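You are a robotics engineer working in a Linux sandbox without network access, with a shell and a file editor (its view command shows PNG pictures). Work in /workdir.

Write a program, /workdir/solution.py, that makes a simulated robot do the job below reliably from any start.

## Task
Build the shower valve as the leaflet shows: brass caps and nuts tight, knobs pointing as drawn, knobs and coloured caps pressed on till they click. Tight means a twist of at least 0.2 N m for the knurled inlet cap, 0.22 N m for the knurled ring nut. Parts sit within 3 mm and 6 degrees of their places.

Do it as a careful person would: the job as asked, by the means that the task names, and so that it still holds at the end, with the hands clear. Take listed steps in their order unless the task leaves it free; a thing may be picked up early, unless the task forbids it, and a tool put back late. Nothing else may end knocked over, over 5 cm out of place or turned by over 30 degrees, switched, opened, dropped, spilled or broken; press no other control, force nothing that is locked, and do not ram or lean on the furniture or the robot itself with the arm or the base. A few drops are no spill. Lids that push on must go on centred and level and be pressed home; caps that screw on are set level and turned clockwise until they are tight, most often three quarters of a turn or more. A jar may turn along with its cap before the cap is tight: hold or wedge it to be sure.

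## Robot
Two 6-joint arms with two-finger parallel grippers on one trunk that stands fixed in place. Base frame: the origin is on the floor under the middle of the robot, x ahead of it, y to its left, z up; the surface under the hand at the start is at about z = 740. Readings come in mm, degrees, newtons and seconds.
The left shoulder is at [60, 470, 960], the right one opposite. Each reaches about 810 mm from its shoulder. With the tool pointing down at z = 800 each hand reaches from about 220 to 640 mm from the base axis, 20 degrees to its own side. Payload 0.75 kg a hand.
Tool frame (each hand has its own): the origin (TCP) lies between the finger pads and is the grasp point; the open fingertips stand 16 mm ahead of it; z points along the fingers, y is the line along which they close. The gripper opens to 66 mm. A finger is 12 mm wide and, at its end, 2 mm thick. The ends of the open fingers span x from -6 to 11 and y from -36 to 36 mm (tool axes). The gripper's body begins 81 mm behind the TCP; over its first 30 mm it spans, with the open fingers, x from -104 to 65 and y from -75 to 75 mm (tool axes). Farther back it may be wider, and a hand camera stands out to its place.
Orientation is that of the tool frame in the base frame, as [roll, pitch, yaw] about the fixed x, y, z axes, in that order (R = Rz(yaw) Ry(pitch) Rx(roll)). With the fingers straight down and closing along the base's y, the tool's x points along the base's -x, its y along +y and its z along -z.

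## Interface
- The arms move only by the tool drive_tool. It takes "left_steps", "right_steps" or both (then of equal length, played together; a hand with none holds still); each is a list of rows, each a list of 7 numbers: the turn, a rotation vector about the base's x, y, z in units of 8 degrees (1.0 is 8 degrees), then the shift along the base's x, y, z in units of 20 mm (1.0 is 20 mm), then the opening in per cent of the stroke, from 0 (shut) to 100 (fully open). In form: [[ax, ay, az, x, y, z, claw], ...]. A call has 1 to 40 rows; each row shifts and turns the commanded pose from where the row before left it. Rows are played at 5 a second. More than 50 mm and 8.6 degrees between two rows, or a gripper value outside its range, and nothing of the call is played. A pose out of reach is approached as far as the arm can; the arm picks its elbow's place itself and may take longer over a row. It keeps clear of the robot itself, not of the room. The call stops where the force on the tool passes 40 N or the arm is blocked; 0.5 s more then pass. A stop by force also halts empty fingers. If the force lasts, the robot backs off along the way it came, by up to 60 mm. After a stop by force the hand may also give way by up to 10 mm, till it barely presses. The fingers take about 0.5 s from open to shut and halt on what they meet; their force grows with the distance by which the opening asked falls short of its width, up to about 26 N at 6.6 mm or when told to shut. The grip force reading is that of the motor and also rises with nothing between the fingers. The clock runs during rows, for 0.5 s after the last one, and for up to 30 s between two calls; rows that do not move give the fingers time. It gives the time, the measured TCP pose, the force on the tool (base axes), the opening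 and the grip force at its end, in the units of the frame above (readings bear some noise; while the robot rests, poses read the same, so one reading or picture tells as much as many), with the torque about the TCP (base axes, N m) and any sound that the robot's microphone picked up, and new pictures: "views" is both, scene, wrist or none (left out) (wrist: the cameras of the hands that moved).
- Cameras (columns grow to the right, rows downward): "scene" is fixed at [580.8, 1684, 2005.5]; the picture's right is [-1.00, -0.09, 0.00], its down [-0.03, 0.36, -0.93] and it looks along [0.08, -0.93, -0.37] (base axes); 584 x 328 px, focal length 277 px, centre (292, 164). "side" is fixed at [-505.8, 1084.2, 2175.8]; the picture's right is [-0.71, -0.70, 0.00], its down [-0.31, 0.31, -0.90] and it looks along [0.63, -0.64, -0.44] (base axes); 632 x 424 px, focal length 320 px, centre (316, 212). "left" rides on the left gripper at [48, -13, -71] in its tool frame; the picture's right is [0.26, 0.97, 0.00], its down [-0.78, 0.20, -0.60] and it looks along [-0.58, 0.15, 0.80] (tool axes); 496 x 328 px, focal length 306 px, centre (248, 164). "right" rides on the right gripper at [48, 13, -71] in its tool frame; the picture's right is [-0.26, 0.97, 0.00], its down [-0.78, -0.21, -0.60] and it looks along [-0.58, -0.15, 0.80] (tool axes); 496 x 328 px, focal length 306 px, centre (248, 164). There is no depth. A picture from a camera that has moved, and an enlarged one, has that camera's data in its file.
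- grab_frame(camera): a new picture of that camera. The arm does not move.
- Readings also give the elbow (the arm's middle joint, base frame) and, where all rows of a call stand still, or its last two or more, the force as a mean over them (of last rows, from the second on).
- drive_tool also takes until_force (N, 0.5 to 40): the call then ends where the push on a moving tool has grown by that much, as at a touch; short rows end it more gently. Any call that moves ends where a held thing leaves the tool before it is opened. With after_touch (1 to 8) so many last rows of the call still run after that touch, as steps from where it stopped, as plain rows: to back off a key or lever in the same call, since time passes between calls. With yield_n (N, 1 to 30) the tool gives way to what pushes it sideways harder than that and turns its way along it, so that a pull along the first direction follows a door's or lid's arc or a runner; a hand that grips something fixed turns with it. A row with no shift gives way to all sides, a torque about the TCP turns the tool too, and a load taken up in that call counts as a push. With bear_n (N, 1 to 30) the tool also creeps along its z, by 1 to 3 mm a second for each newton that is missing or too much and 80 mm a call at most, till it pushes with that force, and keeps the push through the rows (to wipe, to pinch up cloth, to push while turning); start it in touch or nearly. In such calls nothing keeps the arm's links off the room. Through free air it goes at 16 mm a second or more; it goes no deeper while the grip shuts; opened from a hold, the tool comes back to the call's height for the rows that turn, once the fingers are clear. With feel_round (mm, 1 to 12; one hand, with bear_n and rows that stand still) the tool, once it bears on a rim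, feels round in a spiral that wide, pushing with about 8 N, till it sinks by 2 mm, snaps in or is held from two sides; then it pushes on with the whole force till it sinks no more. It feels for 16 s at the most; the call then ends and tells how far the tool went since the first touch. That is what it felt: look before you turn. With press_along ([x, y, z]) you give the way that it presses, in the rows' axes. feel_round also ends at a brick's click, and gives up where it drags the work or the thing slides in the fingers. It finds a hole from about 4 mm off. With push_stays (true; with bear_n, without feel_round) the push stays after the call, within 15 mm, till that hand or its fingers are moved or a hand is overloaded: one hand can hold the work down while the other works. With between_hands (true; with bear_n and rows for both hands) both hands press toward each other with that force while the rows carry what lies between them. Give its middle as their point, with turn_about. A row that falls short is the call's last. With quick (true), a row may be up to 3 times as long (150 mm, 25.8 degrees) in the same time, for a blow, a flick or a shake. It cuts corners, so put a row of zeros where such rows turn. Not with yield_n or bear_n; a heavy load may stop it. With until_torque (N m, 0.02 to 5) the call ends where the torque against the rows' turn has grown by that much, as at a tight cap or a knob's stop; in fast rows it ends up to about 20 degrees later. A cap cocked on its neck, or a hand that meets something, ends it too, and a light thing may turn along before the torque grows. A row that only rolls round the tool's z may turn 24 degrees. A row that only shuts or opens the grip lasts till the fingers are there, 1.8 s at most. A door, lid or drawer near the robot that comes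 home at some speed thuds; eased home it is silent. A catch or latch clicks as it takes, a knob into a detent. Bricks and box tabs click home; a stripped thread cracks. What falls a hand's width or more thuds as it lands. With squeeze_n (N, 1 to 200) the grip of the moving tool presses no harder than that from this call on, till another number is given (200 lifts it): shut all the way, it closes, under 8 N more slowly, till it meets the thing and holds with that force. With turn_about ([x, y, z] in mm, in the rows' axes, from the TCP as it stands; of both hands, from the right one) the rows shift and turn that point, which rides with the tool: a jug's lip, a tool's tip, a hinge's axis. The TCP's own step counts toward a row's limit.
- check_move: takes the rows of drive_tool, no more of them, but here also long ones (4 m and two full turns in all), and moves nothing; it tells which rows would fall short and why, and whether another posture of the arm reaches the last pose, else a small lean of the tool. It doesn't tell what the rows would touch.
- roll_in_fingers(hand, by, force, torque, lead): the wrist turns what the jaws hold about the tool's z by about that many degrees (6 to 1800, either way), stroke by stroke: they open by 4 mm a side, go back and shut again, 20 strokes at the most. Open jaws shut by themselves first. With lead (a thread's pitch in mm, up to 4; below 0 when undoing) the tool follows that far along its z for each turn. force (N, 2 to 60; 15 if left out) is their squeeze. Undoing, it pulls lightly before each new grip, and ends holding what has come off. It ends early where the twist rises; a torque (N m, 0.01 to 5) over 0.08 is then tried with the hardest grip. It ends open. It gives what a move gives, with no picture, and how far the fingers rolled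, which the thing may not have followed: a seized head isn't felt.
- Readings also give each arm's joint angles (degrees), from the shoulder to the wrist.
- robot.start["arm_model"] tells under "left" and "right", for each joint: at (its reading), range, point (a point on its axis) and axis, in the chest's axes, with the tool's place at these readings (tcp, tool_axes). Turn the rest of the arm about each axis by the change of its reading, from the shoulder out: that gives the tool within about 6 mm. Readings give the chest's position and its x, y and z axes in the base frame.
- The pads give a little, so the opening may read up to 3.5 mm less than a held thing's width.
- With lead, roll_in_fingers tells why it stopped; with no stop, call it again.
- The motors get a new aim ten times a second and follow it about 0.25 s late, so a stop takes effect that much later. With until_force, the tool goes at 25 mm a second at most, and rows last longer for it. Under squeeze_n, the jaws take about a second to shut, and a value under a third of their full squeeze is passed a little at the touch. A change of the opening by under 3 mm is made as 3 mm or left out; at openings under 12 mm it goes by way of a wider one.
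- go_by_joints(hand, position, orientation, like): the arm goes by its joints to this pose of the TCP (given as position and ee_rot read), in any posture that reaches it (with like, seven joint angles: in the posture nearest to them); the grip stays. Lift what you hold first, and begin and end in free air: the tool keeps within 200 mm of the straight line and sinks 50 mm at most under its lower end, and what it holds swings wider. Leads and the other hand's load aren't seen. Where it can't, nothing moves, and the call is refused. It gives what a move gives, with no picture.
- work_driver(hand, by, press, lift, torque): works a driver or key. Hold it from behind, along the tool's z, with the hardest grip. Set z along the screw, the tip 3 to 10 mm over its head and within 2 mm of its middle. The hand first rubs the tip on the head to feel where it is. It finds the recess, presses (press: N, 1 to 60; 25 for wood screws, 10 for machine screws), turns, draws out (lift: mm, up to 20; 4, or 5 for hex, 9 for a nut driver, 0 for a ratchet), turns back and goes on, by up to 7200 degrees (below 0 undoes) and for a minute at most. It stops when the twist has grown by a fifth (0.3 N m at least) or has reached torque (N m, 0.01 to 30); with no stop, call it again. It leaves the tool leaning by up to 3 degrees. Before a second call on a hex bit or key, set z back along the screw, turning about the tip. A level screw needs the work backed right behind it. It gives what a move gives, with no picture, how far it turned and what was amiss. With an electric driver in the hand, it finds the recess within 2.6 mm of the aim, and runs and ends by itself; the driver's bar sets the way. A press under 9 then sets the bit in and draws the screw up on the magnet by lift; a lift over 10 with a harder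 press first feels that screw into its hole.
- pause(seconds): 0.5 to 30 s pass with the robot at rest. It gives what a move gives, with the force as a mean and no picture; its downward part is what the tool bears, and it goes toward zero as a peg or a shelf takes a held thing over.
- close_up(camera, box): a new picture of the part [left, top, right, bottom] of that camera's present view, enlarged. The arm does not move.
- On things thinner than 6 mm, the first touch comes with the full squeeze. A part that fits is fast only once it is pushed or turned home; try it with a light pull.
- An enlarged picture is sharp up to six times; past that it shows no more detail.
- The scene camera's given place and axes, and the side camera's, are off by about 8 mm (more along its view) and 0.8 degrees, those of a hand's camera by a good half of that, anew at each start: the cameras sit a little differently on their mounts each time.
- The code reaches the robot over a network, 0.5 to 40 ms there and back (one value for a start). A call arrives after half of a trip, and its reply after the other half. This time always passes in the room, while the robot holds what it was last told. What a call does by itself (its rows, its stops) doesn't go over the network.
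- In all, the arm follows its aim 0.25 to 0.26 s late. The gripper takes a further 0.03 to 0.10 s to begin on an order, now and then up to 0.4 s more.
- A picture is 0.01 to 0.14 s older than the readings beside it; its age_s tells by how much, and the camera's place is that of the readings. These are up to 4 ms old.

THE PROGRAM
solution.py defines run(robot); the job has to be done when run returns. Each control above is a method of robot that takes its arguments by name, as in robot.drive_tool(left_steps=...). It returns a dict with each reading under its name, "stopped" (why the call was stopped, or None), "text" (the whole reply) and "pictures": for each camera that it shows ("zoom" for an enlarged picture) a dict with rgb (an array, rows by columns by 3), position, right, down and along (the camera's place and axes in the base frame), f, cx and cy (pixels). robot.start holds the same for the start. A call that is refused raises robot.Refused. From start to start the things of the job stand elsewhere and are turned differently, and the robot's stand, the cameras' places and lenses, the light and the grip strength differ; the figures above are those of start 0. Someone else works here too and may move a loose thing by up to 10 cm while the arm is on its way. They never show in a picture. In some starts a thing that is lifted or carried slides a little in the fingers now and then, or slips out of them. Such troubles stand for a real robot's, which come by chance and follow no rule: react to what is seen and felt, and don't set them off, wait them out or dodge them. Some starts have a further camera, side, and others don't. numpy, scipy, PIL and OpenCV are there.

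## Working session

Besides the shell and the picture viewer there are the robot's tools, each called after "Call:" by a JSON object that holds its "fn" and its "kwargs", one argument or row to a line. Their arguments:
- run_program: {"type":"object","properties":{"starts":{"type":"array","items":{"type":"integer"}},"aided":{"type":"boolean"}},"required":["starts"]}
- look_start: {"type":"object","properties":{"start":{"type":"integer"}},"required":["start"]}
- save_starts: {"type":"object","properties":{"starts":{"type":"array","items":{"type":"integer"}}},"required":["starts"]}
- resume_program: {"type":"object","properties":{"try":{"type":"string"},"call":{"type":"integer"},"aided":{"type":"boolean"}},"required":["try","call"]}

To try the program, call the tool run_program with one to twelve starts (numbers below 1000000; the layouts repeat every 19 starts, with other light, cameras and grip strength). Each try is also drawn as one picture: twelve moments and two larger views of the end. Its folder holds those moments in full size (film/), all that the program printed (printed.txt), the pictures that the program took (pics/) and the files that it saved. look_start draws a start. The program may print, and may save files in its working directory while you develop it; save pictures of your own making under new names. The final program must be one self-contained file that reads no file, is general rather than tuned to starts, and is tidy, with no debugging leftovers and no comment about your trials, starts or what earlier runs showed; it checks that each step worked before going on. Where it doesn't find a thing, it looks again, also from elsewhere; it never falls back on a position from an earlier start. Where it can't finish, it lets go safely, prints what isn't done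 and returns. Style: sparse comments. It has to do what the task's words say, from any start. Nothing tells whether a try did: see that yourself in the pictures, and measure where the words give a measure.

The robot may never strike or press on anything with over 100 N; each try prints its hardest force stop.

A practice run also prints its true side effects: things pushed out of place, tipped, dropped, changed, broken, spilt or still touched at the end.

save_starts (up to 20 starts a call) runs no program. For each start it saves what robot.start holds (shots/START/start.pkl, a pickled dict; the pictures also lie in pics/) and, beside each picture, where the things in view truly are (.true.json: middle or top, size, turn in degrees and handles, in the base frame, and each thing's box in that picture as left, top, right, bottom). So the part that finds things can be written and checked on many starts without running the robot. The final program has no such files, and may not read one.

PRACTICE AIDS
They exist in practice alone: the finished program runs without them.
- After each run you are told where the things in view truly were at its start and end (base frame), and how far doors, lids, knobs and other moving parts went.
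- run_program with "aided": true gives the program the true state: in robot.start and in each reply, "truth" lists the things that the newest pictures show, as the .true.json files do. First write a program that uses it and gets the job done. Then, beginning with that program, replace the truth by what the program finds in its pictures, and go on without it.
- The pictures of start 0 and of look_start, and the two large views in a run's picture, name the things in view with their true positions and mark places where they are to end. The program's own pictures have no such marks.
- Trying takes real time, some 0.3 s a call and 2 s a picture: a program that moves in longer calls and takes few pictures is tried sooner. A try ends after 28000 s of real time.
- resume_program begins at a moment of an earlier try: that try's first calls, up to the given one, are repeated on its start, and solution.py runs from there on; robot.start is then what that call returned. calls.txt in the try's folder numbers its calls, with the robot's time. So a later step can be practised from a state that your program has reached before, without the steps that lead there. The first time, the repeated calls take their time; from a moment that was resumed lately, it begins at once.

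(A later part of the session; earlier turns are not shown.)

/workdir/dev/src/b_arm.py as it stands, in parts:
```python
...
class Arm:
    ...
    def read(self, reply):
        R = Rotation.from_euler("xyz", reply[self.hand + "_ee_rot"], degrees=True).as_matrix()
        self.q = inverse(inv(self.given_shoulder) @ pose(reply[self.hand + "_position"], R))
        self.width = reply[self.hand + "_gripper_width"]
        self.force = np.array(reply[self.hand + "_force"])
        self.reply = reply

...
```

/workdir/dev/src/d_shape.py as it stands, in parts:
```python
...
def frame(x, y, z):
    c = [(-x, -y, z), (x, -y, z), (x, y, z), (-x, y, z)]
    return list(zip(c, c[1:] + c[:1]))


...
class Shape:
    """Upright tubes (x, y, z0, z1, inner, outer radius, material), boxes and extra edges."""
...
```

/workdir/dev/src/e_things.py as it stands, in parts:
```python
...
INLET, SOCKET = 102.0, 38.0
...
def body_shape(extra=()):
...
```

```bash
cd /workdir/dev/src; cat c_view.py d_shape.py
```

```text
# ---------------------------------------------------------------- pictures

BRASS, WHITE, GREY, DARK, RED, BLUE, GREEN, MAT, CHROME = range(9)
SIZE = np.array([496, 328])


def soft(x):
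    return 0.5 + 0.5 * np.tanh(x)


def sample(image, u):
    u = np.clip(u - 0.5, -9, 999).astype(np.float32)
    return cv2.remap(image, u, None, cv2.INTER_LINEAR, borderMode=cv2.BORDER_REPLICATE)


def finger_edges(width):
    """The outline of both fingers in the tool frame, as pairs of points."""
    edges = np.array([[(-1.3, 0, 16), (-16.1, 4.1, -24)], [(-1.3, 0, 16), (8.3, 0, 16)],
                      [(8.3, 2.4, 16), (16.45, 19.5, -24)]]) + width / 2 * Y
    return np.array([edges, edges * (1, -1, 1)])


class View:
    """A picture of a hand camera, with the maps that models are scored on."""

    def __init__(self, picture, arm):
        self.rgb, self.f = picture["rgb"], picture["f"]
        self.centre = np.array([picture["cx"], picture["cy"]], float)
        self.arm, self.q, self.width = arm, arm.q.copy(), arm.width
        self.cache = {}

    def pose(self):
        return self.arm.tool(self.q) @ self.arm.mount

    def pixels(self, P):
        return self.centre + self.f * P[..., :2] / np.maximum(P[..., 2:], 5)

    def project(self, P):
        return self.pixels(apply(inv(self.pose()), P))

    def cached(self, key, make):
        if key not in self.cache:
            self.cache[key] = make()
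        return self.cache[key]

    def clear(self):
        """1 where neither a finger nor the picture's border is in the way."""
        def make():
            mask = np.zeros(SIZE[::-1], np.uint8)
            mask[2:-2, 2:-2] = 1
            for edges, side in zip(finger_edges(self.width), (1, -1)):
                far = edges[:, 0] + 1.45 * (edges[:, 1] - edges[:, 0])
                P = np.vstack([edges[:, 0], far, far[0] + 70 * side * Y, edges[2, 1] + 45 * side * Y])
                hull = cv2.convexHull(self.pixels(apply(inv(self.arm.mount), P)).astype(np.int32))
                cv2.fillConvexPoly(mask, hull, 0)
                cv2.polylines(mask, [hull], True, 0, int(self.f / 60) + 3)
            return mask
        return self.cached("clear", make)

    def shows(self, u):
        return sample(self.clear(), np.atleast_2d(u)[None])[0] > 0

    def lab(self):
        def make():
            lab = cv2.cvtColor(self.rgb.astype(np.float32) / 255, cv2.COLOR_RGB2Lab)
            return cv2.GaussianBlur(lab, (0, 0), 0.8)
        return self.cached("lab", make)

    def colours(self):
        """For each material, how much each pixel speaks for it (up to 100) or against it."""
        def make():
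            logs = np.log(cv2.GaussianBlur(self.rgb.astype(np.float32), (0, 0), 0.7) + 8)
            a, b, light = logs[..., 0] - logs[..., 1], logs[..., 2] - logs[..., 1], logs[..., 1]
            lit = soft((light - 4.15) * 6)
            red, blue = soft((a - 0.62) * 8) * soft((b + 0.35) * 8), soft((b - 0.17) * 10)
            green = soft((-a - 0.27) * 14) * (1 - blue) * lit
            neutral = soft((b + 0.23) * 14) * soft((a + 0.03) * 20) * (1 - red) * (1 - blue)
            brass = soft((-b - 0.62) * 8)
            glare = soft((light - 5.42) * 15)
            mat = soft((0.05 - a) * 15) * soft((b + 0.45) * 10) * (1 - blue) * (1 - green) * lit
            likes = [np.maximum(brass, 0.6 * glare), np.maximum(neutral, 0.45 * mat) * lit,
                     np.maximum(neutral, 0.6 * glare), (1 - lit) * (1 - brass) * (1 - red) * (1 - blue),
                     red, blue, green, mat, 0 * a + 0.5]
            return np.int8((np.array(likes) * 200 - 100) * self.clear())
        return self.cached("colours", make)

    def ridges(self, blur):
        """Thin edges spread by a blur, with their direction as two harmonics."""
        def thin():
            gx, gy = cv2.Sobel(self.lab(), -1, 1, 0) / 8, cv2.Sobel(self.lab(), -1, 0, 1) / 8
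            xx, xy, yy = (gx * gx).sum(2), (gx * gy).sum(2), (gy * gy).sum(2)
            a = np.arctan2(2 * xy, xx - yy)
            m = np.sqrt(0.5 * (xx + yy + np.hypot(xx - yy, 2 * xy)))
            v, u = np.indices(m.shape, dtype=np.float32)
            c, s = np.cos(a / 2), np.sin(a / 2)
            crest = (m >= cv2.remap(m, u + c, v + s, 1)) & (m >= cv2.remap(m, u - c, v - s, 1))
            e = crest * np.clip((m - 0.8) / 2.5, 0, 1) * self.clear()
            return np.dstack([e * np.cos(a), e * np.sin(a), e * np.cos(2 * a), e * np.sin(2 * a)])

        def make():
            m = cv2.GaussianBlur(self.cached("thin", thin), (0, 0), blur) * (2.8 * blur)
            return m / np.maximum(1, norm(m[..., 2:], axis=2, keepdims=True))
        return self.cached(blur, make)

    def snap(self, P, along, reach):
        """The picture's edges next to model points: places, normals and weights."""
        u = self.pixels(P)
        t = unit(self.pixels(P + 0.01 * along) - u)
        n = t[:, ::-1] * (1, -1)
        s = np.arange(-reach - 1.5, reach + 1.51, 0.5)
        across = u[:, None] + n[:, None] * s[:, None]
        strip = sum(sample(self.lab(), across + k * t[:, None]) for k in (-1.5, 0, 1.5)) / 3
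        g, s = norm(strip[:, 4:] - strip[:, :-4], axis=2), s[3:-3]
        crest = (g[:, 1:-1] >= g[:, 2:]) & (g[:, 1:-1] >= g[:, :-2])
        merit = np.minimum(g[:, 1:-1], 20) * crest * np.exp(-0.5 * (s / (0.6 * reach)) ** 2)
        i, k = np.arange(len(u)), merit.argmax(1)
        a, b, c = g[i, k], g[i, k + 1], g[i, k + 2]
        shift = s[k] + np.clip(0.25 * (a - c) / np.minimum(a - 2 * b + c, -1e-6), -0.3, 0.3)
        weight = np.clip((b - 2) / 6, 0, 1) * (merit.max(1) > 0) * self.shows(u)
        return shift, n, weight

# ------------------------------------------------------------------ models


def ring(x, y, z, r, n):
    a = (np.arange(n) + 0.5) * 2 * np.pi / n
    return np.c_[x + r * np.cos(a), y + r * np.sin(a), np.full(n, z), -np.sin(a), np.cos(a), 0 * a]


def stroke(a, b, spacing):
    a, b = np.array(a, float), np.array(b, float)
    n = int(norm(b - a) / spacing) + 1
    return np.c_[a + np.outer((np.arange(n) + 0.5) / n, b - a), np.tile(unit(b - a), (n, 1))]


def frame(x, y, z):
    c = [(-x, -y, z), (x, -y, z), (x, y, z), (-x, y, z)]
    return list(zip(c, c[1:] + c[:1]))


def spread(n):
    """n points spread evenly over the unit square."""
    return (np.arange(n) + 0.5) / n, (np.arange(n) * 0.618034 + 0.3) % 1


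class Shape:
    """Upright tubes (x, y, z0, z1, inner, outer radius, material), boxes and extra edges."""

    def __init__(self, tubes=(), boxes=(), lines=(), bevel=0.3, spacing=1.6):
        self.tubes, self.boxes, self.lines = list(tubes), list(boxes), list(lines)
        self.bevel, self.spacing = bevel, spacing
        edges = [stroke(a, b, spacing) for a, b in self.lines]
        faces = []
        for x, y, z0, z1, ri, ro, material in self.tubes:
            b = min(bevel, (z1 - z0) / 3)
            for r, side in ((ro, 1), (ri, -1))[:2 if ri else 1]:
                for z in (z1 - b, z0 + b)[:2 if z1 - z0 > 1 else 1]:
                    edges.append(ring(x, y, z, r - side * b, int(6.28 * r / spacing) + 4))
                s, t = spread(int(6.28 * r * (z1 - z0) / spacing ** 2 / 2) + 1)
                n = np.c_[np.cos(6.283 * t), np.sin(6.283 * t), 0 * t]
                faces.append((r * n + (x, y, z0) + np.outer(s * (z1 - z0), Z), side * n, material))
            s, t = spread(int(3.14 * (ro * ro - ri * ri) / spacing ** 2 / 2) + 1)
            r = np.sqrt(ri * ri + s * (ro * ro - ri * ri))
            for z, side in ((z1, 1), (z0, -1)):
                faces.append((np.c_[x + r * np.cos(6.283 * t), y + r * np.sin(6.283 * t), z + 0 * t],
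                              side * Z, material))
        for lo, hi, material in self.boxes:
            size = np.subtract(hi, lo)
            for k in range(3):
                s, t = spread(int(size[k - 1] * size[k - 2] / spacing ** 2 / 2) + 1)
                for side in (0, 1):
                    P = np.roll(np.c_[side + 0 * s, s, t], k, axis=1) * size + lo
                    faces.append((P, np.eye(3)[k] * (2 * side - 1), material))
        self.edges = np.vstack(edges)
        self.points = np.vstack([P for P, _, _ in faces])
        self.normals = np.vstack([np.broadcast_to(n, P.shape) for P, n, _ in faces])
        self.materials = np.concatenate([np.full(len(P), m) for P, _, m in faces])
        self.low, self.high = self.points.min(0), self.points.max(0)
        self.middle = (self.low[2] + self.high[2]) / 2 * Z
        self.radius = norm(self.points - self.middle, axis=1).max()

    def hidden(self, P, eye, skin):
        D = eye - P
        D = np.where(np.abs(D) < 1e-6, 1e-6, D)
        out = np.zeros(len(P), bool)
        dd = D[:, 0] ** 2 + D[:, 1] ** 2
        for x, y, z0, z1, ri, ro, _ in self.tubes:
            ta, tb = (z0 + skin - P[:, 2]) / D[:, 2], (z1 - skin - P[:, 2]) / D[:, 2]
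            ta, tb = np.maximum(np.minimum(ta, tb), 0), np.minimum(np.maximum(ta, tb), 1)
            u, v = P[:, 0] - x, P[:, 1] - y
            oo, od = u * u + v * v, u * D[:, 0] + v * D[:, 1]
            near, first, last = (oo + t * (2 * od + t * dd) for t in (np.clip(-od / dd, ta, tb), ta, tb))
            wall = np.maximum(first, last) > (ri + skin) ** 2 if ri else True
            out |= (tb > ta) & (near < (ro - skin) ** 2) & wall & (z1 - z0 > 2 * skin)
        for lo, hi, _ in self.boxes:
            ta, tb = (np.add(lo, skin) - P) / D, (np.subtract(hi, skin) - P) / D
            out |= np.minimum(np.maximum(ta, tb).min(1), 1) > np.maximum(np.minimum(ta, tb).max(1), 0)
        return out

    def outline(self, eye):
        """Edge points and their directions, as seen from an eye in the shape's frame."""
        edges = [self.edges]
        for x, y, z0, z1, _, r, _ in self.tubes:
            d = eye[:2] - (x, y)
            if z1 - z0 > 2 and norm(d) > r:
                for a in heading(d) + np.arccos(r / norm(d)) * np.array([-1, 1]):
                    u, v = x + r * np.cos(a), y + r * np.sin(a)
                    step = self.spacing * norm(eye - (x, y, z0)) / norm(d)
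                    edges.append(stroke((u, v, z0), (u, v, z1), step))
        edges = np.vstack(edges)
        return edges[~self.hidden(edges[:, :3], eye, self.bevel + 0.15)]

    def skin(self, eye):
        """Visible surface points, their materials and the areas that they stand for."""
        facing = (unit(eye - self.points) * self.normals).sum(1)
        i = np.flatnonzero(facing > 0.05)
        i = i[~self.hidden(self.points[i] + 0.06 * self.normals[i], eye, 0.02)]
        return self.points[i], self.materials[i], facing[i] * 2 * self.spacing ** 2


def thinned(weights, n):
    """Indices of n points drawn evenly by weight."""
    total = np.cumsum(weights)
    return np.searchsorted(total, (np.arange(n) + 0.5) / n * total[-1])


class Sight:
    """What a view should show of a shape near a pose; scores many such poses at once."""

    def __init__(self, shape, view, T, n=120, others=()):
        self.view, self.camera = view, inv(view.pose())
        eye = view.pose()[:3, 3]
        edges = shape.outline(apply(inv(T), eye))
        points, materials, areas = shape.skin(apply(inv(T), eye))
        areas = areas * np.where(np.isin(materials, (RED, BLUE, GREEN)) & (shape.materials[0] != materials), 4, 1)
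        for other, U in others:
            local = inv(U) @ T
            edges = edges[~other.hidden(apply(local, edges[:, :3]), apply(inv(U), eye), -0.3)]
            areas = areas * ~other.hidden(apply(local, points), apply(inv(U), eye), -0.3)
        self.all_edges = edges
        self.length = len(edges) * shape.spacing
        self.area = min(areas.sum(), 12 * self.length)
        if not len(edges):
            edges = shape.edges
        self.edges = np.float32(edges[thinned(np.ones(len(edges)), n)])
        i = thinned(areas + 1e-9, n)
        self.points, self.materials = np.float32(points[i]), materials[i]
        self.scale = view.f / norm(eye - apply(T, shape.middle))

    def score(self, poses, blur):
        """Agreement of colours and of edges, each from -1 to 1; the blur is in mm."""
        view = self.view
        M = np.float32(self.camera @ poses)
        R, t = M[:, :3, :3].transpose(0, 2, 1), M[:, None, :3, 3]
        u = np.clip(view.pixels(self.points @ R + t), 0, SIZE - 1).astype(int)
        colour = view.colours()[self.materials, u[..., 1], u[..., 0]].mean(1) / 100
        P, along = self.edges[:, :3] @ R + t, self.edges[:, 3:] @ R
        tx, ty = (along[..., k] * P[..., 2] - P[..., k] * along[..., 2] for k in (0, 1))
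        size = tx * tx + ty * ty + 1e-9
        c, s = (ty * ty - tx * tx) / size, -2 * tx * ty / size
        u = view.pixels(P)
        m = sample(view.ridges(int(2 ** np.clip(np.round(np.log2(blur * self.scale)), 0, 3))), u)
        edge = 0.6 * (m[..., 0] * c + m[..., 1] * s) + 0.4 * (m[..., 2] * (c * c - s * s) + m[..., 3] * 2 * c * s)
        return colour, (edge * ((u > 0) & (u < SIZE)).all(2)).mean(1)


def merit(sights, poses, blur):
    """Evidence for each pose, as an area in square millimetres a view."""
    total = 0
    for sight in sights:
        colour, edge = sight.score(poses, blur)
        total = total + colour * sight.area + edge * sight.length * 5
    return total / len(sights)


def nudged(T, d, pivot):
    R = rot(d[:, 3:])
    poses = np.tile(np.eye(4), (len(d), 1, 1))
    poses[:, :3, :3] = R @ T[:3, :3]
    poses[:, :3, 3] = pivot + d[:, :3] + R @ (T[:3, 3] - pivot)
    return poses


def hunt(shape, views, T, cover, blurs, others=(), n=160):
    """Cross-entropy search round a pose; cover is the covariance of the search."""
    rng = np.random.default_rng(0)
    leash, gone = np.linalg.inv(cover + 1e-10 * np.eye(6)), np.zeros(6)
    for i, blur in enumerate(blurs):
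        if i % 3 == 0:
            sights = [Sight(shape, view, T, others=others) for view in views]
        d = rng.normal(size=(n, 6)) @ np.linalg.cholesky(cover + 1e-10 * np.eye(6)).T
        d[0] = 0
        pivot = apply(T, shape.middle)
        scores = merit(sights, nudged(T, d, pivot), blur)
        astray = np.maximum((((gone + d) @ leash) * (gone + d)).sum(1) - 16, 0)
        best = d[np.argsort(astray * 0.01 * sights[0].area - scores)[:n // 10]]
        gone = gone + best.mean(0)
        cover = 0.25 * cover + 0.75 * best.T @ best / len(best)
        T = nudged(T, best.mean(0)[None], pivot)[0]
    return T, scores.max()


def edge_terms(view, edges, T, reach):
    """Normal equations for a nudge of T that lays model edges on the picture's."""
    camera = view.pose()
    M = inv(camera) @ T
    P = apply(M, edges[:, :3])
    keep = view.shows(view.pixels(P))
    if keep.sum() < 6:
        return np.zeros((6, 6)), np.zeros(6), 0, 0
    P, edges = P[keep], edges[keep]
    reach = float(np.clip(reach * view.f / np.median(P[:, 2]), 1.5, 14))
    shift, n, weight = view.snap(P, edges[:, 3:] @ M[:3, :3].T, reach)
    g = (np.c_[n, -(n * P[:, :2]).sum(1) / P[:, 2]] * view.f / P[:, 2:]) @ camera[:3, :3].T
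    A = np.c_[g, np.cross(edges[:, :3] @ T[:3, :3].T, g)]
    sigma = max(0.55, reach / 3)
    weight = weight / (1 + (shift / sigma) ** 2) ** 1.5
    W = weight / sigma ** 2 / 4
    return A.T @ (A * W[:, None]), A.T @ (W * shift), weight.sum(), len(P)


def align(shape, views, T, reaches, prior, cover, others=()):
    """Fits the edges; gives the pose, its information and the share of edges that were met."""
    belief = np.linalg.inv(cover)
    for i, reach in enumerate(reaches):
        if i % 3 == 0:
            outlines = [Sight(shape, view, T, 1, others).all_edges for view in views]
        H, g, met, count = map(sum, zip(*(edge_terms(v, e, T, reach) for v, e in zip(views, outlines))))
        T = nudge(T, np.linalg.solve(H + belief, g + belief @ gap(prior, T)))
    return T, H, met / max(count, 12)


def variances(mm, degrees):
    return np.diag(np.r_[np.ones(3) * mm, np.ones(3) * degrees * DEG] ** 2)


def grid(box, step):
    x, y = np.meshgrid(np.arange(box[0], box[1] + 1, step), np.arange(box[2], box[3] + 1, step))
    return np.c_[x.ravel(), y.ravel()]


def sweep(shape, views, box, step, yaws, z, blur, n=90):
    """Scores an upright shape all over a box (x0, x1, y0, y1): the poses and their merits."""
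    places = grid(box, step)
    poses, scores = [], []
    for yaw in yaws:
        T = pose((*places.mean(0), z), rot(yaw * Z))
        poses.append(np.tile(T, (len(places), 1, 1)))
        poses[-1][:, :2, 3] = places
        scores.append(merit([Sight(shape, view, T, n) for view in views], poses[-1], blur))
    return np.concatenate(poses), np.concatenate(scores)


def attitudes(tilts):
    """Turns that tilt an upright thing by these angles, toward all sides."""
    turns = []
    for tilt in np.array(tilts) * DEG:
        n = int(14 * np.sin(tilt)) + 1
        turns += [rot(tilt * np.array([np.cos(a), np.sin(a), 0])) for a in np.arange(n) * 2 * np.pi / n]
    return turns


def lowest(shape, T):
    return (shape.points @ T[2, :3]).min() + T[2, 3]


def best_spin(shape, views, T, blur=1.0):
    """Turns a keyed thing about its axis to where its key, button or lever shows."""
    for spins in (np.arange(0, 360, 15), np.arange(-9, 10, 3)):
        options = [T @ spun(a * DEG) for a in spins]
        T = max(options, key=lambda U: merit([Sight(shape, v, U, 700) for v in views], U[None], blur)[0])
    return T


def recognise(shape, views, place, floor, tilts, reach=4.0, others=()):
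    """The best pose of a round thing that rests near a place, and its merit."""
    shifts = np.c_[np.random.default_rng(0).normal(size=(90, 3)) * (reach, reach, 2), np.zeros((90, 3))]
    rough = []
    for R in attitudes(tilts):
        T = pose(np.r_[place[:2], 0] - R @ shape.middle, R)
        poses = nudged(raised(T, floor - lowest(shape, T)), shifts, np.zeros(3))
        scores = merit([Sight(shape, view, poses[0], 90, others) for view in views], poses, 2)
        rough.append((scores.max(), poses[scores.argmax()]))
    rough.sort(key=lambda r: -r[0])
    picks = []
    for _, T in rough:
        if len(picks) < 4 and all(angle(T[:3, 2], U[:3, 2]) > 28 * DEG for U in picks):
            picks.append(T)
    found = []
    for T in picks:
        T, _ = hunt(shape, views, T, variances(2, 10), np.geomspace(2, 0.5, 9), others, 120)
        found.append((merit([Sight(shape, view, T, 400, others) for view in views], T[None], 0.5)[0], T))
    return max(found, key=lambda f: f[0])[::-1]
```

```bash
cd /workdir/dev/src; cat e_things.py f_calib.py g_bench.py; cd ..; cat load.py hooks.py off.py; cat ../solution.py
```

```text
# ------------------------------------------------------------------ things

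TABLE, BOARD = 740.0, 748.0
INLET, SOCKET = 102.0, 38.0

MAT_SHAPE = Shape(boxes=[((-135, -125, 0), (135, 125, 8), MAT)], lines=frame(135, 125, 8), spacing=6)


def body_shape(extra=()):
    tubes = []
    for side, bore, dot in ((-1, 14.5, RED), (1, 11.6, BLUE)):
        tubes += [(side * SOCKET, 0, 50.8, 60, bore, 17, BRASS), (side * SOCKET, 0, 35, 50.8, bore, 19.75, BRASS),
                  (side * INLET, 0, 26, 40, 7.6, 10, BRASS), (side * INLET, 0, 8, 26, 7.6, 13.3, BRASS),
                  (side * 69, 0, 35, 48.2, 0, 3.2, BRASS), (0, side * 20, 35, 48.2, 0, 3.2, BRASS),
                  (side * 90, -32, 5, 5.2, 0, 5.8, dot)]
    boxes = [((-125, -45, 0), (125, 45, 5), GREY), ((-75, -25, 5), (75, 25, 35), BRASS),
             ((-125, -10, 8), (125, 10, 27), BRASS), ((28, 0, 9), (48, 54, 29), BRASS)]
    return Shape(tubes + list(extra), boxes, frame(124.6, 44.6, 4.8), spacing=3)


BODY_SHAPE = body_shape()

# ------------------------------------------------------------- calibration


class Mark:
    """A flat-standing thing of known shape (the body or a board) that the arms are calibrated on."""

    def __init__(self, shape, T, doubt=(40, 40, 8 * DEG)):
        self.shape, self.doubt = shape, np.array(doubt)
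        self.first = np.array([T[0, 3], T[1, 3], heading(T[:, 0])])
        self.T = T


class Calibration:
    """Finds joint offsets, camera mounts, shoulder places and the marks' places together."""

    DOUBT = np.r_[[2.5 * DEG] * 6, [0.3 * DEG] * 3, [5.0] * 3, [0.5 * DEG] * 3, [3.0] * 3, [0.25 * DEG] * 3]

    def __init__(self, arms):
        self.arms, self.marks, self.sightings = arms, [], []
        self.doubt = np.tile(self.DOUBT, 2)
        self.x = np.zeros(len(self.doubt))
        self.cover = np.eye(len(self.x))

    def add(self, mark):
        self.marks.append(mark)
        self.doubt, self.x = np.r_[self.doubt, mark.doubt], np.r_[self.x, 0, 0, 0]
        self.cover = np.pad(self.cover, (0, 3)) + np.diag(np.r_[np.zeros(len(self.cover)), 1, 1, 1])
        self.use(self.x)
        return mark

    def use(self, x):
        x = x * self.doubt
        for arm, v in zip(self.arms, x[:42].reshape(2, 21)):
            arm.offset, arm.droop = v[:6], np.array([0, v[6], v[7], 0, v[8], 0])
            arm.mount = nudge(arm.given_mount, v[9:15])
            arm.shoulder = nudge(arm.given_shoulder, v[15:])
        for mark, v in zip(self.marks, x[42:].reshape(-1, 3)):
            v = mark.first + v
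            mark.T = pose((v[0], v[1], TABLE), axis_turn(2, v[2]))

    @staticmethod
    def seen(arm, q, mark):
        """Where a mark should be in the camera's frame; without a mark, the fingers."""
        return inv(arm.mount) if mark is None else inv(arm.tool(q) @ arm.mount) @ mark.T

    def slopes(self, arm, q, mark, camera):
        """The mark's pose as a camera would have it, and how that varies with the unknowns."""
        T = camera @ self.seen(arm, q, mark)
        first = 21 * self.arms.index(arm)
        which = list(range(first, first + 21))
        if mark is not None:
            which += [42 + 3 * self.marks.index(mark) + k for k in range(3)]
        J = np.zeros((6, len(self.x)))
        for k in which:
            self.use(self.x + 1e-3 * (np.arange(len(self.x)) == k))
            J[:, k] = 1e3 * gap(camera @ self.seen(arm, q, mark), T)
        self.use(self.x)
        return T, J

    def solve(self):
        for _ in range(5):
            H, g = np.eye(len(self.x)), -self.x
            for arm, q, mark, camera, T, info, J in self.sightings:
                r = gap(T, camera @ self.seen(arm, q, mark))
                J = np.pad(J, ((0, 0), (0, len(g) - J.shape[1])))
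                weighed = J.T @ info / (1 + r @ info @ r / 16)
                H, g = H + weighed @ J, g + weighed @ r
            self.cover = np.linalg.inv(H)
            self.x = self.x + self.cover @ g
            self.use(self.x)

    def measure(self, view, mark, shape, slack=0.4, others=()):
        """Fits a mark in a view and learns from it; tells whether it was there."""
        camera = view.pose()
        guess, J = self.slopes(view.arm, view.q, mark, camera)
        cover = J @ self.cover @ J.T + variances(slack, slack / 3)
        T, doubt = guess, np.sqrt(np.trace(cover[:3, :3]))
        if doubt > 3:
            blurs = np.geomspace(min(doubt, 10), 1.0, 15)
            T, _ = max((hunt(shape, [view], guess, k * cover, blurs, others, 240) for k in (0.6, 1.5)),
                       key=lambda found: found[1])
        T, info, met = align(shape, [view], T, (2.5, 2, 1.5, 1, 1, 0.7), T, 6 * cover, others)
        self.note(view, mark, met, gap(T, guess), doubt)
        r = gap(T, guess)
        if met < 0.25 or r @ np.linalg.solve(cover, r) > 45:
            return False
        info = np.linalg.solve(np.eye(6) + info @ variances(0.25, 0.09), info)
        self.sightings.append((view.arm, view.q, mark, camera, T, (info + info.T) / 2, J))
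        self.solve()
        return True

    def measure_fingers(self, views):
        """The fingers stay dark while all else changes; their outline places the camera."""
        last = views[-1]
        rgb = np.uint8(np.percentile([view.rgb for view in views], 70, axis=0))
        view = View({"rgb": rgb, "f": last.f, "cx": last.centre[0], "cy": last.centre[1]}, last.arm)
        view.cache["lab"] = np.dstack([np.clip(view.lab()[..., 0], 20, 45)] * 3)
        view.cache["clear"] = np.pad(np.ones(SIZE[::-1] - 4, np.uint8), 2)
        parts = ((0.08, 1), (0.15, 0.75), (0.08, 1)) * 2
        lines = [(a + s * (b - a), a + t * (b - a))
                 for (a, b), (s, t) in zip(finger_edges(last.width).reshape(6, 2, 3), parts)]
        shape = Shape([(0, 0, 0, 0.5, 0, 1, CHROME)], lines=lines, spacing=0.8)
        return self.measure(view, None, shape)

    def learn(self, views, mark, slacks):
        """Fits views to a mark in ever finer rounds; tells how many of them showed it."""
        for slack in slacks:
            for view in views:
                self.sightings = [s for s in self.sightings if s[1] is not view.q or s[2] is not mark]
                self.measure(view, mark, mark.shape, slack)
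        return sum(s[1] is view.q and s[2] is mark for s in self.sightings for view in views)

    def note(self, *a):
        pass

# --------------------------------------------------------------- the bench

MIDDLE = (260, 640, -240, 240)


class Bench:
    """What is known of the bench: the body, the boards and the loose parts."""

    def __init__(self, robot):
        self.robot = robot
        self.arms = [Arm(robot, "left"), Arm(robot, "right")]
        self.calibration = Calibration(self.arms)
        self.body, self.boards, self.parts = None, [], []
        self.busy = None

    def use(self, arm):
        """Clears the other arm out of the way."""
        other = self.arms[arm is self.arms[0]]
        if self.busy is not arm and (self.busy is other or abs(other.tool()[1, 3]) < 380):
            other.park()
        self.busy = arm
        return arm

    def look(self, arm, point, distance, turn=0, pitch=0, roll=0, span=None, floor=890):
        point = np.array(point, float)
        self.use(arm).travel(arm.viewpoint(point, distance, arm.side * turn, pitch, roll, floor))
        return arm.picture(point if span else None, span)

    def find_body(self, arm, shape):
        """Searches the middle of the bench for the body, then makes sure which end is which."""
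        for x, y, pitch in ((430, 40, -10), (400, -120, -10), (450, 190, -10), (330, 0, -25)):
            view = self.look(arm, (x, arm.side * y, TABLE), 400, 0, pitch)
            poses, scores = sweep(shape, [view], MIDDLE, 10, np.arange(0, 360, 8) * DEG, TABLE, 8)
            rough = poses[scores.argmax()]
            view = self.look(arm, apply(rough, 30 * Z), 270, 0, 5)
            cover, blurs = variances((15, 15, 8), (2.5, 2.5, 5)), np.geomspace(10, 1, 15)
            fits = [hunt(shape, [view], rough @ spun(a), cover, blurs, n=300)[0] for a in (0, np.pi)]
            fits += [T @ spun(np.pi) for T in fits]
            fits = [align(shape, [view], T, (2, 1.5, 1), T, cover) for T in fits]
            T, _, met = max(fits, key=lambda f: merit([Sight(shape, view, f[0], 1500)], f[0][None], 1.5)[0])
            if met > 0.3:
                return T, view
        raise Trouble("the valve body was not found")

    def calibrate(self, arm):
        """Views of the body and of the arm's own board show how the arm really stands."""
        views = []
        if self.body is None:
            T, view = self.find_body(arm, BODY_SHAPE)
            self.body = self.calibration.add(Mark(BODY_SHAPE, T))
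            views.append(view)
        for turn, pitch, roll, distance in ((-40, -15, 10, 230), (-80, 0, 0, 250), (10, -15, -10, 220),
                                            (50, 10, 10, 250), (90, 0, 0, 240)):
            views.append(self.look(arm, apply(self.body.T, 30 * Z), distance, turn, pitch, roll))
        whole = self.look(arm, (420, arm.side * 320, TABLE), 430, 20, -15)
        fingers = self.calibration.measure_fingers(views + [whole])
        if not fingers or self.calibration.learn(views, self.body, (5, 2, 0.5)) < 3:
            raise Trouble(f"the {arm.hand} arm could not be calibrated")
        box = (300, 580, *sorted((arm.side * 130, arm.side * 520)))
        poses, scores = sweep(MAT_SHAPE, [whole], box, 7, np.arange(-12, 13, 2) * DEG, TABLE, 7, 200)
        board = self.calibration.add(Mark(MAT_SHAPE, poses[scores.argmax()], (8, 8, 2 * DEG)))
        self.boards.append(board)
        survey = self.survey(arm)
        self.calibration.learn([whole] + survey, board, (2, 0.7, 0.5))
        self.calibration.learn(views, self.body, (0.5,))
        return survey

    def survey(self, arm):
        centre = self.boards[self.arms.index(arm)].T[:3, 3]
        return [self.look(arm, centre + (dx, arm.side * dy, 10), 290, turn, pitch) for dx, dy, turn, pitch in (
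            (0, 0, 35, -15), (-130, 0, 50, -25), (-130, -140, 30, -10), (0, -150, 0, -20), (130, -140, -25, 0),
            (140, 0, 15, -10), (130, 140, -15, 0), (0, 150, -40, -10), (-130, 140, -30, -20))]
import glob,os
os.environ.setdefault('OPENBLAS_NUM_THREADS','1')
for _f in sorted(glob.glob('/workdir/dev/src/*.py')): exec(compile(open(_f).read(),_f,'exec'))
np.set_printoptions(precision=2,suppress=True,linewidth=200)
K6=np.r_[1,1,1,[1/DEG]*3]
# dev-only logging
import pickle,time
D=[];TR={};TAG=['']
class Spy:
    def __init__(s,robot):
        s._r=robot;s.start=robot.start;s.Refused=robot.Refused;s.calls=0;s.t=0;s.note(robot.start)
    def note(s,r):
        s.t=r.get('t',s.t)
        for t in r.get('truth') or []:TR[(t['name'],tuple(t['centre']))]=t
    def __getattr__(s,n):
        f=getattr(s._r,n)
        def g(**k):
            r=f(**k);s.calls+=1;s.note(r);s.last=r;return r
        return g
_pic=Arm.picture
def _picture(self,point=None,span=None):
    v=_pic(self,point,span);v.index=len(D)
    D.append(dict(h=self.hand,q=v.q,w=v.width,pic=dict(rgb=v.rgb,f=v.f,cx=v.centre[0],cy=v.centre[1]),tag=TAG[0],T=v.pose(),t=self.robot.t));return v
Arm.picture=_picture
def dump(robot,bench,**k):
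    c=bench.calibration
    pickle.dump(dict(start=robot.start,D=D,truth=list(TR.values()),cal=(c.x*c.doubt)[:42],body=bench.body and bench.body.T,boards=[b.T for b in bench.boards],**k),open('log.pkl','wb'))
exec(open('/workdir/dev/load.py').read())
import pickle,time,sys
from mont import montage
class FakeRobot:
    def __init__(s,start):s.start=start
def loadrun(path):
    R=pickle.load(open(path,'rb'));rb=FakeRobot(R['start']);arms=[Arm(rb,h) for h in('left','right')];V=[]
    for d in R['D']:
        a=arms[d['h']=='right'];a.q=d['q'];a.width=d['w'];v=View(d['pic'],a);v.tag=d['tag'];V.append(v)
    return R,arms,V
def draw(v,items,k=1,gamma=1):
    img=np.uint8(255*(v.rgb/255)**gamma);img=cv2.resize(img,None,fx=k,fy=k,interpolation=cv2.INTER_CUBIC)
    for shape,T,*c in items:
        E=shape.outline(apply(inv(T),v.pose()[:3,3]))
        for p in v.project(apply(T,E[:,:3]))*k-.5:
            if abs(p).max()<3000:cv2.circle(img,tuple(int(x) for x in np.round(p*8)),5,c[0] if c else (0,255,255),-1,cv2.LINE_AA,3)
    return img
def loadcal(path):
    R,arms,V=loadrun(path);cal=Calibration(arms);cal.x=R['cal']/cal.doubt;cal.use(cal.x);return R,arms,V
STARTS=(2,3,5,8,10,14,16,17)
def run12(s):return loadcal(f'/workdir/runs/012_start{s}/log.pkl')
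exec(open('/workdir/dev/load.py').read());exec(open('/workdir/dev/hooks.py').read())
def run(robot):
    t0=time.time();robot=Spy(robot);b=Bench(robot);cal=b.calibration;log=open('cal.txt','w')
    cal.note=lambda v,m,met,g,d:print(f'{int(met*100)}/{norm(g[:3]):.0f}',end=' ',file=log)
    try:
        for a in b.arms:
            TAG[0]='survey';b.calibrate(a)
            T=[t for t in TR.values() if t['size'][0]<200 and 'plug' not in t['name'] and 'board' not in t['name'] and t['centre'][0]<660 and max(t['size'][1:])<70 and (t['centre'][1]>b.body.T[1,3])==(a.side>0) and any(k in t['name'] for k in('check','cap','cartridge','nut','ring','sleeve','plate','knob'))]
            T.sort(key=lambda t:a.outward(np.array(t['centre'])))
            for k,(turn,pitch) in enumerate(((-35,0),(45,5))):
                for t in T[::1-2*k]:
                    TAG[0]=t;b.look(a,t['centre'],175,turn,pitch,span=max(t['size'])*1.3+30,floor=870)
    finally: dump(robot,b)
    print('chi',max(int((r:=gap(T,c@cal.seen(a,q,m)))@i@r) for a,q,m,c,T,i,J in cal.sightings),len(cal.sightings),apply(b.body.T,(0,5,30)),heading(b.body.T[:,0])/DEG,'real',int(time.time()-t0))
```

```bash
cd /workdir/dev; cat geo_parts.py; cat geo_body2.py; cat mont.py
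```

```text
exec(open('/workdir/dev/off.py').read())
from scipy.spatial import cKDTree
def stack(rows,**k): return Shape([(0,0,*r) for r in rows],**k)
def cart(g,m,key=True):
    return stack([(0,g['a'],0,g['r'],m),(g['a'],g['b'],0,g['r']+.1,DARK),(g['b'],g['c'],0,g['r'],m),(g['c'],g['d'],0,g['r']+.1,DARK),(g['d'],g['f0'],0,g['r'],m),(g['f0'],g['f1'],0,g['rf'],m),(g['f1'],g['u'],0,g['ru'],m),(g['u'],g['h'],0,g['rs'],BRASS)],
      boxes=[((-g['kw'],-g['ky'],g['k0']),(g['kw'],-10,g['k1']),RED)]*key,lines=key*[((s*g['kw'],-g['ky'],g['k0']),(s*g['kw'],-g['ky'],g['k1'])) for s in(1,-1)]+key*[((-g['kw'],-g['ky'],g['k0']),(g['kw'],-g['ky'],g['k0']))],bevel=g['bv'])
def boxl(x,y0,y1,z0,z1):
    return [((s*x,y0,z),(s*x,y1,z)) for s in(1,-1) for z in(z0,z1)]+[((s*x,y0,z0),(s*x,y0,z1)) for s in(1,-1)]+[((-x,y0,z),(x,y0,z)) for z in(z0,z1)]
def knob(g,m,key=True):
    return stack([(g['h']-6,g['h'],g['ri'],g['rt'],DARK),(0,g['h']-6,0,g['r'],DARK)][:0]+[(0,g['h'],g['ri'],g['r'],DARK),(0,.5,0,g['ri'],DARK)],boxes=key*[((-g['kw'],-g['ky'],g['k0']),(g['kw'],-19,g['k1']),m)],lines=key*boxl(g['kw'],-g['ky'],-21,g['k0'],g['k1']),bevel=g['bv'])
def plate(g,key=True):
    s=Shape([(k*38,0,0,8,g['ri'],g['ri']+.01,CHROME) for k in(1,-1)][:0]+[(-g['dx'],0,g['h'],g['h']+.2,0,g['dr'],RED),(g['dx'],0,g['h'],g['h']+.2,0,g['dr'],BLUE)],
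       lines=[((-72,k*g['y'],g['h']),(72,k*g['y'],g['h'])) for k in(1,-1)]+[((k*g['x'],-24,g['h']),(k*g['x'],24,g['h'])) for k in(1,-1)]+[((k*g['hx']+g['ri']*np.cos(a),g['ri']*np.sin(a),g['h']),(k*g['hx']+g['ri']*np.cos(a+.1745),g['ri']*np.sin(a+.1745),g['h'])) for k in(1,-1) for a in np.arange(36)*.1745],spacing=2.5)
    return s
M={
'check':(dict(a=3.5,b=6,r=7,h=24,g=4.4,bv=.3),lambda g,key=1:stack([(g['b'],g['h'],0,g['r'],WHITE),(0,g['a'],0,g['r'],WHITE),(g['a'],g['b'],0,g['r']+.1,DARK),(g['h'],g['h']+.1,0,g['g'],GREEN)],bevel=g['bv'],spacing=1)),
'inlet':(dict(a=19.5,ri=10.7,r=13.4,rt=13,h=24,bv=.4),lambda g,key=1:stack([(0,g['a'],g['ri'],g['r'],BRASS),(g['a'],g['h'],0,g['rt'],BRASS)],bevel=g['bv'])),
'thermostat':(dict(a=5,b=7.5,c=14,d=16.5,r=13.5,f0=27,f1=30,rf=17,u=44,ru=12,h=65,rs=3.6,kw=3,ky=17,k0=20,k1=30.1,bv=.3),lambda g,key=1:cart(g,WHITE,key)),
'flow':(dict(a=5,b=7.5,c=14,d=16.5,r=10.5,f0=27,f1=30,rf=17,u=44,ru=12,h=65,rs=3.6,kw=3,ky=17,k0=20,k1=30.1,bv=.3),lambda g,key=1:cart(g,BLUE,key)),
'nut':(dict(a=12,rb=17.5,ri=13,r=19.8,rt=19.3,h=16,bv=.3),lambda g,key=1:stack([(0,g['a'],g['rb'],g['r'],BRASS),(g['a'],g['h'],g['ri'],g['rt'],BRASS)],bevel=g['bv'])),
'stop':(dict(ri=4.2,r=11,h=10,bv=.3),lambda g,key=1:stack([(0,g['h'],g['ri'],g['r'],BRASS)],bevel=g['bv'],spacing=1.2)),
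'sleeve':(dict(ri=21,r=22.5,h=45,bv=.1),lambda g,key=1:stack([(0,g['h'],g['ri'],g['r'],CHROME)],bevel=g['bv'],spacing=2.2)),
'temperature':(dict(ri=7.5,r=20.4,rt=20,h=32,bv=.4,kw=4,ky=25,k0=12,k1=26),lambda g,key=1:knob(g,RED,key)),
'lever':(dict(ri=5,r=20.4,rt=20,h=32,bv=.4,kw=3.5,ky=42,k0=16,k1=28),lambda g,key=1:knob(g,CHROME,key)),
'red':(dict(rp=7.3,a=7,r=12.5,h=14,bv=.5),lambda g,key=1:stack([(g['a'],g['h'],0,g['r'],RED),(0,g['a'],0,g['rp'],RED)],bevel=g['bv'],spacing=1.2)),
'blue':(dict(rp=5,a=7,r=10.5,h=14,bv=.5),lambda g,key=1:stack([(g['a'],g['h'],0,g['r'],BLUE),(0,g['a'],0,g['rp'],BLUE)],bevel=g['bv'],spacing=1.2)),
'plate':(dict(ri=23.5,hx=38,x=78,y=30,h=8,dx=70,dr=4),plate)}
def kind(t):
    if 'index' in t['name']:return 'red' if t['size'][0]>23 else 'blue'
    return [k for k in M if k in t['name']][0]
def fitgeo(make,g,keys,obs,reaches):
    for reach in reaches:
        sh=make(g);alt=[make(dict(g,**{k:g[k]+1e-4})) for k in keys];H=np.eye(len(keys))*4;b=np.zeros(len(keys));mets=[]
        for o in obs:
            o[1],_,met=align(sh,o[0],o[1],(reach,reach),o[1],variances(3,5));mets.append(met);T=o[1];HH=np.zeros((6+len(keys),)*2);gg=np.zeros(6+len(keys))
            if met<.25:continue
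            for v in o[0]:
                cam=v.pose();eye=apply(inv(T),cam[:3,3]);E=sh.outline(eye);Mx=inv(cam)@T;P=apply(Mx,E[:,:3])
                rc=float(np.clip(reach*v.f/np.median(P[:,2]),1.5,14));shift,n,w=v.snap(P,E[:,3:]@Mx[:3,:3].T,rc)
                G=(np.c_[n,-(n*P[:,:2]).sum(1)/P[:,2]]*v.f/P[:,2:])@cam[:3,:3].T;A=[G,np.cross(E[:,:3]@T[:3,:3].T,G)]
                for a in alt:
                    F=a.outline(eye)[:,:3];d,i=cKDTree(F).query(E[:,:3]);A.append(((((F[i]-E[:,:3])*(d<1e-3)[:,None])@T[:3,:3].T*G).sum(1)*1e4)[:,None])
                A=np.hstack(A);sg=max(.55,rc/3);W=w/(1+(shift/sg)**2)**1.5/sg**2/4;HH+=A.T@(A*W[:,None]);gg+=A.T@(W*shift)
            C=HH[6:,:6]@np.linalg.inv(HH[:6,:6]+np.linalg.inv(variances(3,5)));H+=HH[6:,6:]-C@HH[:6,6:];b+=gg[6:]-C@gg[:6]
        for k,d in zip(keys,np.linalg.solve(H,b)*1.3):g[k]=float(g[k]+d)
    return np.array(mets)
if __name__=='__main__':
    O={k:[] for k in M}
    for s in STARTS:
        R,arms,V=run12(s);tb=[t for t in R['truth'] if 'body' in t['name']][0];off=apply(R['body'],(0,5,30))-tb['centre'];G={}
        for v in V:
            if isinstance(v.tag,dict):G.setdefault(id(v.tag),[]).append(v)
        for vs in G.values():
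            t=vs[0].tag;k=kind(t)
            if k not in sys.argv[1:]:continue
            g,make=M[k];c=np.array(t['centre'])+off
            if k=='plate':
                T=pose((c[0],c[1],756),rot(t['yaw']*DEG*Z));T,_=hunt(make(g),vs,T,variances((4,4,1),(1,1,2)),np.geomspace(3,.5,12))
            else:
                T,sc=recognise(make(g,0),vs,c,t['foot_top_z'][0]+1,[t['tilt']])
                if 'kw' in g:T=best_spin(make(g),vs,T)
            O[k].append([vs,T,t,s])
            for v in vs:v.cache.clear()
    ims=[]
    for k in sys.argv[1:]:
        g,make=M[k];mets=fitgeo(make,g,[x for x in g if x not in('h',) and not(x=='rt' and 'kw' in g)],O[k],[1.5,1.5,1.2,1,1,.8,.8,.6,.6,.5,.5,.4,.4])
        print(k,{a:round(b,2) for a,b in g.items()},'met',np.sort(mets)[[0,1,len(mets)//2,-1]])
        up=[o for o in O[k] if o[2]['tilt']==0]
        print('   z err',np.array([o[1][2,3]-o[2]['foot_top_z'][0] for o in up]).round(1),'tilt',np.array([angle(o[1][:3,2],Z)/DEG for o in up]).round(0))
        o=max(O[k],key=lambda o:o[2]['tilt']);ims+=[draw(o[0][0],[(make(g),o[1])],gamma=.8),draw(up[1][0][1],[(make(g),up[1][1])],gamma=.8)]
        for o in O[k]:
            for v in o[0]:v.cache.clear()
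    montage([i[:,50:446] for i in ims],4,scale=1.15)
exec(open('/workdir/dev/geo_parts.py').read().split("if __name__=='__main__'")[0])
def mk(g):
    tubes=[]
    for side,bore,dot in((-1,g['rT'],RED),(1,g['rF'],BLUE)):
        tubes+=[(side*g['sx'],0,g['zb'],g['zs'],bore,g['rs'],BRASS),(side*g['sx'],0,g['bz'],g['zb'],bore,g['rb'],BRASS),(side*g['ix'],0,g['izb'],g['iz'],g['iri'],g['iro'],BRASS),(side*g['ix'],0,8,g['izb'],g['iri'],g['irb'],BRASS),
          (side*g['pnx'],0,g['bz'],g['pz'],0,g['pr'],BRASS),(0,side*g['pny'],g['bz'],g['pz'],0,g['pr'],BRASS),(side*g['dx'],g['dy'],5,5.2,0,g['dr'],dot)]
    boxes=[((-125,-45,0),(125,45,5),GREY),((-75,-26,5),(75,26,g['bz']),BRASS),((-125,-10,8),(125,10,24),BRASS),((28,0,9),(48,54,29),BRASS)]
    return Shape(tubes,boxes,frame(g['px'],g['py'],g['fz']),spacing=3,bevel=g['bv'])
g=dict(rT=14.5,rF=11.6,sx=38,zb=50.8,zs=60,rs=17,bz=35,rb=19.75,ix=102,izb=26,iz=40,iri=7.6,iro=10,irb=13.3,pnx=69,pny=20,pz=48.2,pr=3.2,dx=90,dy=-32,dr=5.8,px=124.6,py=44.6,fz=4.8,bv=.3)
obs=[];bo=[];SS=[]
for s in STARTS:
    R,arms,V=run12(s);A=[[v for v in V if v.tag=='survey' and v.arm is a] for a in arms];SS.append((R,arms,A))
    for k in(0,1):
        obs+=[[[v],R['body']] for v in A[k][-15:-10]];bo+=[[[v],R['boards'][k]] for v in A[k][-10:]]
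if len(sys.argv)<2:
    m=fitgeo(mk,g,[k for k in g if k not in('sx','ix','bv','zs')],obs[::2],[1.5,1.2,1,1,.8,.8,.8,.8]);print({a:round(b,2) for a,b in g.items()},np.median(m))
    BODY_SHAPE=mk(g)
    for o in obs:o[0][0].cache.clear()
Hs=np.zeros((3,3));gs=np.zeros(3)
for R,arms,A in SS:
    cal=Calibration(arms);cal.x=R['cal']/cal.doubt;cal.use(cal.x);body=cal.add(Mark(BODY_SHAPE,R['body']));bs=[cal.add(Mark(MAT_SHAPE,T)) for T in R['boards']];cal.cover*=1e-6
    keep=cal.solve;cal.solve=lambda:None
    for k in(0,1):
        cal.learn(A[k][-15:-10],body,(.5,));cal.learn(A[k][-10:],bs[k],(.5,))
        for v in A[k]:v.cache.clear()
    n=len(cal.x);H=np.diag(np.r_[np.ones(n),0,0,0]);gg=np.r_[-cal.x,0,0,0]
    for a,q,m,c,T,info,J in cal.sightings:
        r=gap(T,c@cal.seen(a,q,m));e=np.zeros((6,3));e[:3,int(m is not body)]=-(T[:3,3]-c[:3,3])*.01;e[2,2]=m is not body
        J=np.c_[J,e];w=J.T@info/(1+r@info@r/16);H+=w@J;gg+=w@r
    C=H[n:,:n]@np.linalg.inv(H[:n,:n]);h=H[n:,n:]-C@H[:n,n:];y=gg[n:]-C@gg[:n];Hs+=h;gs+=y
    print(np.linalg.solve(h[:2,:2],y[:2]),np.mean([(r:=gap(T,c@cal.seen(a,q,m)))@i@r for a,q,m,c,T,i,J in cal.sightings]))
print('true size larger by % (body, board), board dz',np.linalg.solve(Hs,gs),np.sqrt(np.diag(np.linalg.inv(Hs))),np.linalg.solve(Hs[:2,:2],gs[:2]))
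gb=dict(x=135,y=125)
m=fitgeo(lambda g:Shape(boxes=[((-135,-125,0),(135,125,7),MAT)],lines=frame(g['x'],g['y'],8),spacing=6),gb,['x'],bo[::3],[1.5,1,1,1]);print(gb)
import sys,pickle,numpy as np,cv2
def montage(ims,cols,out='/tmp/m.png',scale=1,labels=None):
    ims=[cv2.resize(np.ascontiguousarray(i),None,fx=scale,fy=scale,interpolation=cv2.INTER_AREA if scale<1 else cv2.INTER_LINEAR) if scale!=1 else np.ascontiguousarray(i) for i in ims]
    h=max(i.shape[0] for i in ims);w=max(i.shape[1] for i in ims);rows=-(-len(ims)//cols)
    W=np.zeros((h*rows,w*cols,3),np.uint8)
    for k,i in enumerate(ims):
        if i.ndim==2:i=np.dstack([i]*3)
        W[k//cols*h:k//cols*h+i.shape[0],k%cols*w:k%cols*w+i.shape[1]]=i
        if labels: cv2.putText(W,str(labels[k]),(k%cols*w+3,k//cols*h+14),0,0.5,(0,255,255),1)
    cv2.imwrite(out,W[...,::-1])
if __name__=='__main__':
    import glob
    run=sorted(glob.glob(f'/workdir/runs/{sys.argv[1]}*'))[-1]
    fs=sorted(glob.glob(run+'/pics/*.png'));fs=[f for f in fs if not f.split('/')[-1].startswith('000')]
    sel=eval(sys.argv[2]) if len(sys.argv)>2 else range(len(fs))
    print(len(fs)); sel=[i for i in sel if i<len(fs)]
    montage([cv2.imread(fs[i])[...,::-1] for i in sel],int(sys.argv[3]) if len(sys.argv)>3 else 4,scale=float(sys.argv[4]) if len(sys.argv)>4 else 1,labels=[f"{i}:{fs[i].split('/')[-1][:-4]}" for i in sel])
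```

View /workdir/start0/pics/000_right.png

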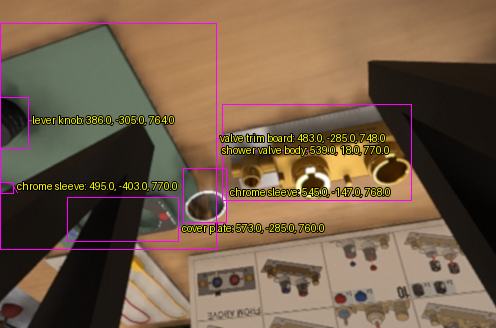

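```bash
cd /workdir/dev; export OPENBLAS_NUM_THREADS=1; python3 - <<'E'
p='src/e_things.py'
s=open(p).read()
a=s.index('def body_shape');b=s.index('BODY_SHAPE =')
s=s[:a]+'''def body_shape(extra=()):
    tubes = []
    for side, bore, dot in ((-1, 14.7, RED), (1, 11.7, BLUE)):
        tubes += [(side * SOCKET, 0, 50.3, 60, bore, 17.5, BRASS), (side * SOCKET, 0, 34.2, 50.3, bore, 20.1, BRASS),
                  (side * INLET, 0, 25.8, 39.5, 7.3, 10.2, BRASS), (side * INLET, 0, 8, 25.8, 7.3, 13.5, BRASS),
                  (side * 69, 0, 34.2, 47.9, 0, 3.3, BRASS), (0, side * 20, 34.2, 47.9, 0, 3.3, BRASS),
                  (side * 90, -32, 5, 5.2, 0, 5.75, dot)]
    boxes = [((-125, -45, 0), (125, 45, 5), GREY), ((-75, -26, 5), (75, 26, 34.2), BRASS),
             ((-125, -10, 8), (125, 10, 24), BRASS), ((28, 0, 9), (48, 54, 29), BRASS)]
    return Shape(tubes + list(extra), boxes, frame(124.5, 44.6, 4.7), spacing=3)


'''+s[b:]
open(p,'w').write(s)
E
time python3 geo_parts.py sleeve temperature lever red blue plate
```

```text
sleeve {'ri': 20.66, 'r': 23.25, 'h': 45, 'bv': 0.53} met [0.24 0.28 0.35 0.4 ]
   z err [1.2 0.9 1.3 0.8 1.1 0.8 0.6 1.1 1.  1.  0.6 0.6] tilt [0. 0. 1. 1. 0. 0. 0. 0. 0. 0. 0. 0.]
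temperature {'ri': 8.08, 'r': 20.74, 'rt': 20, 'h': 32, 'bv': 0.36, 'kw': 4.46, 'ky': 25.44, 'k0': 16.15, 'k1': 28.43} met [0.38 0.38 0.44 0.55]
   z err [1.6 1.5 1.1 2.  3.  0.5] tilt [1. 0. 0. 0. 0. 1.]
lever {'ri': 6.07, 'r': 20.75, 'rt': 20, 'h': 32, 'bv': 0.35, 'kw': 3.77, 'ky': 41.91, 'k0': 20.25, 'k1': 29.47} met [0.36 0.38 0.45 0.5 ]
   z err [1.8 1.5 1.1 1.1 2.1 2.1 1.2] tilt [0. 0. 0. 1. 1. 0. 1.]
red {'rp': 4.87, 'a': 8.62, 'r': 12.45, 'h': 14, 'bv': -0.0} met [0.48 0.51 0.58 0.82]
   z err [0.3 0.3 0.1 0.7] tilt [1. 1. 0. 1.]
blue {'rp': 3.73, 'a': 8.62, 'r': 10.48, 'h': 14, 'bv': -0.02} met [0.26 0.49 0.62 0.7 ]
   z err [ 0.4  0.5  0.5 -0.1 -0.8] tilt [0. 1. 2. 1. 2.]
plate {'ri': 23.73, 'hx': 38.02, 'x': 77.6, 'y': 29.63, 'h': 8, 'dx': 70.11, 'dr': 5.0} met [0.47 0.56 0.59 0.64]
   z err [0.5 1.  1.1 1.4 2.1 1.2 0.6] tilt [1. 1. 1. 1. 0. 1. 0.]
real	0m12.525s
user	0m12.350s
sys	0m0.368s
```

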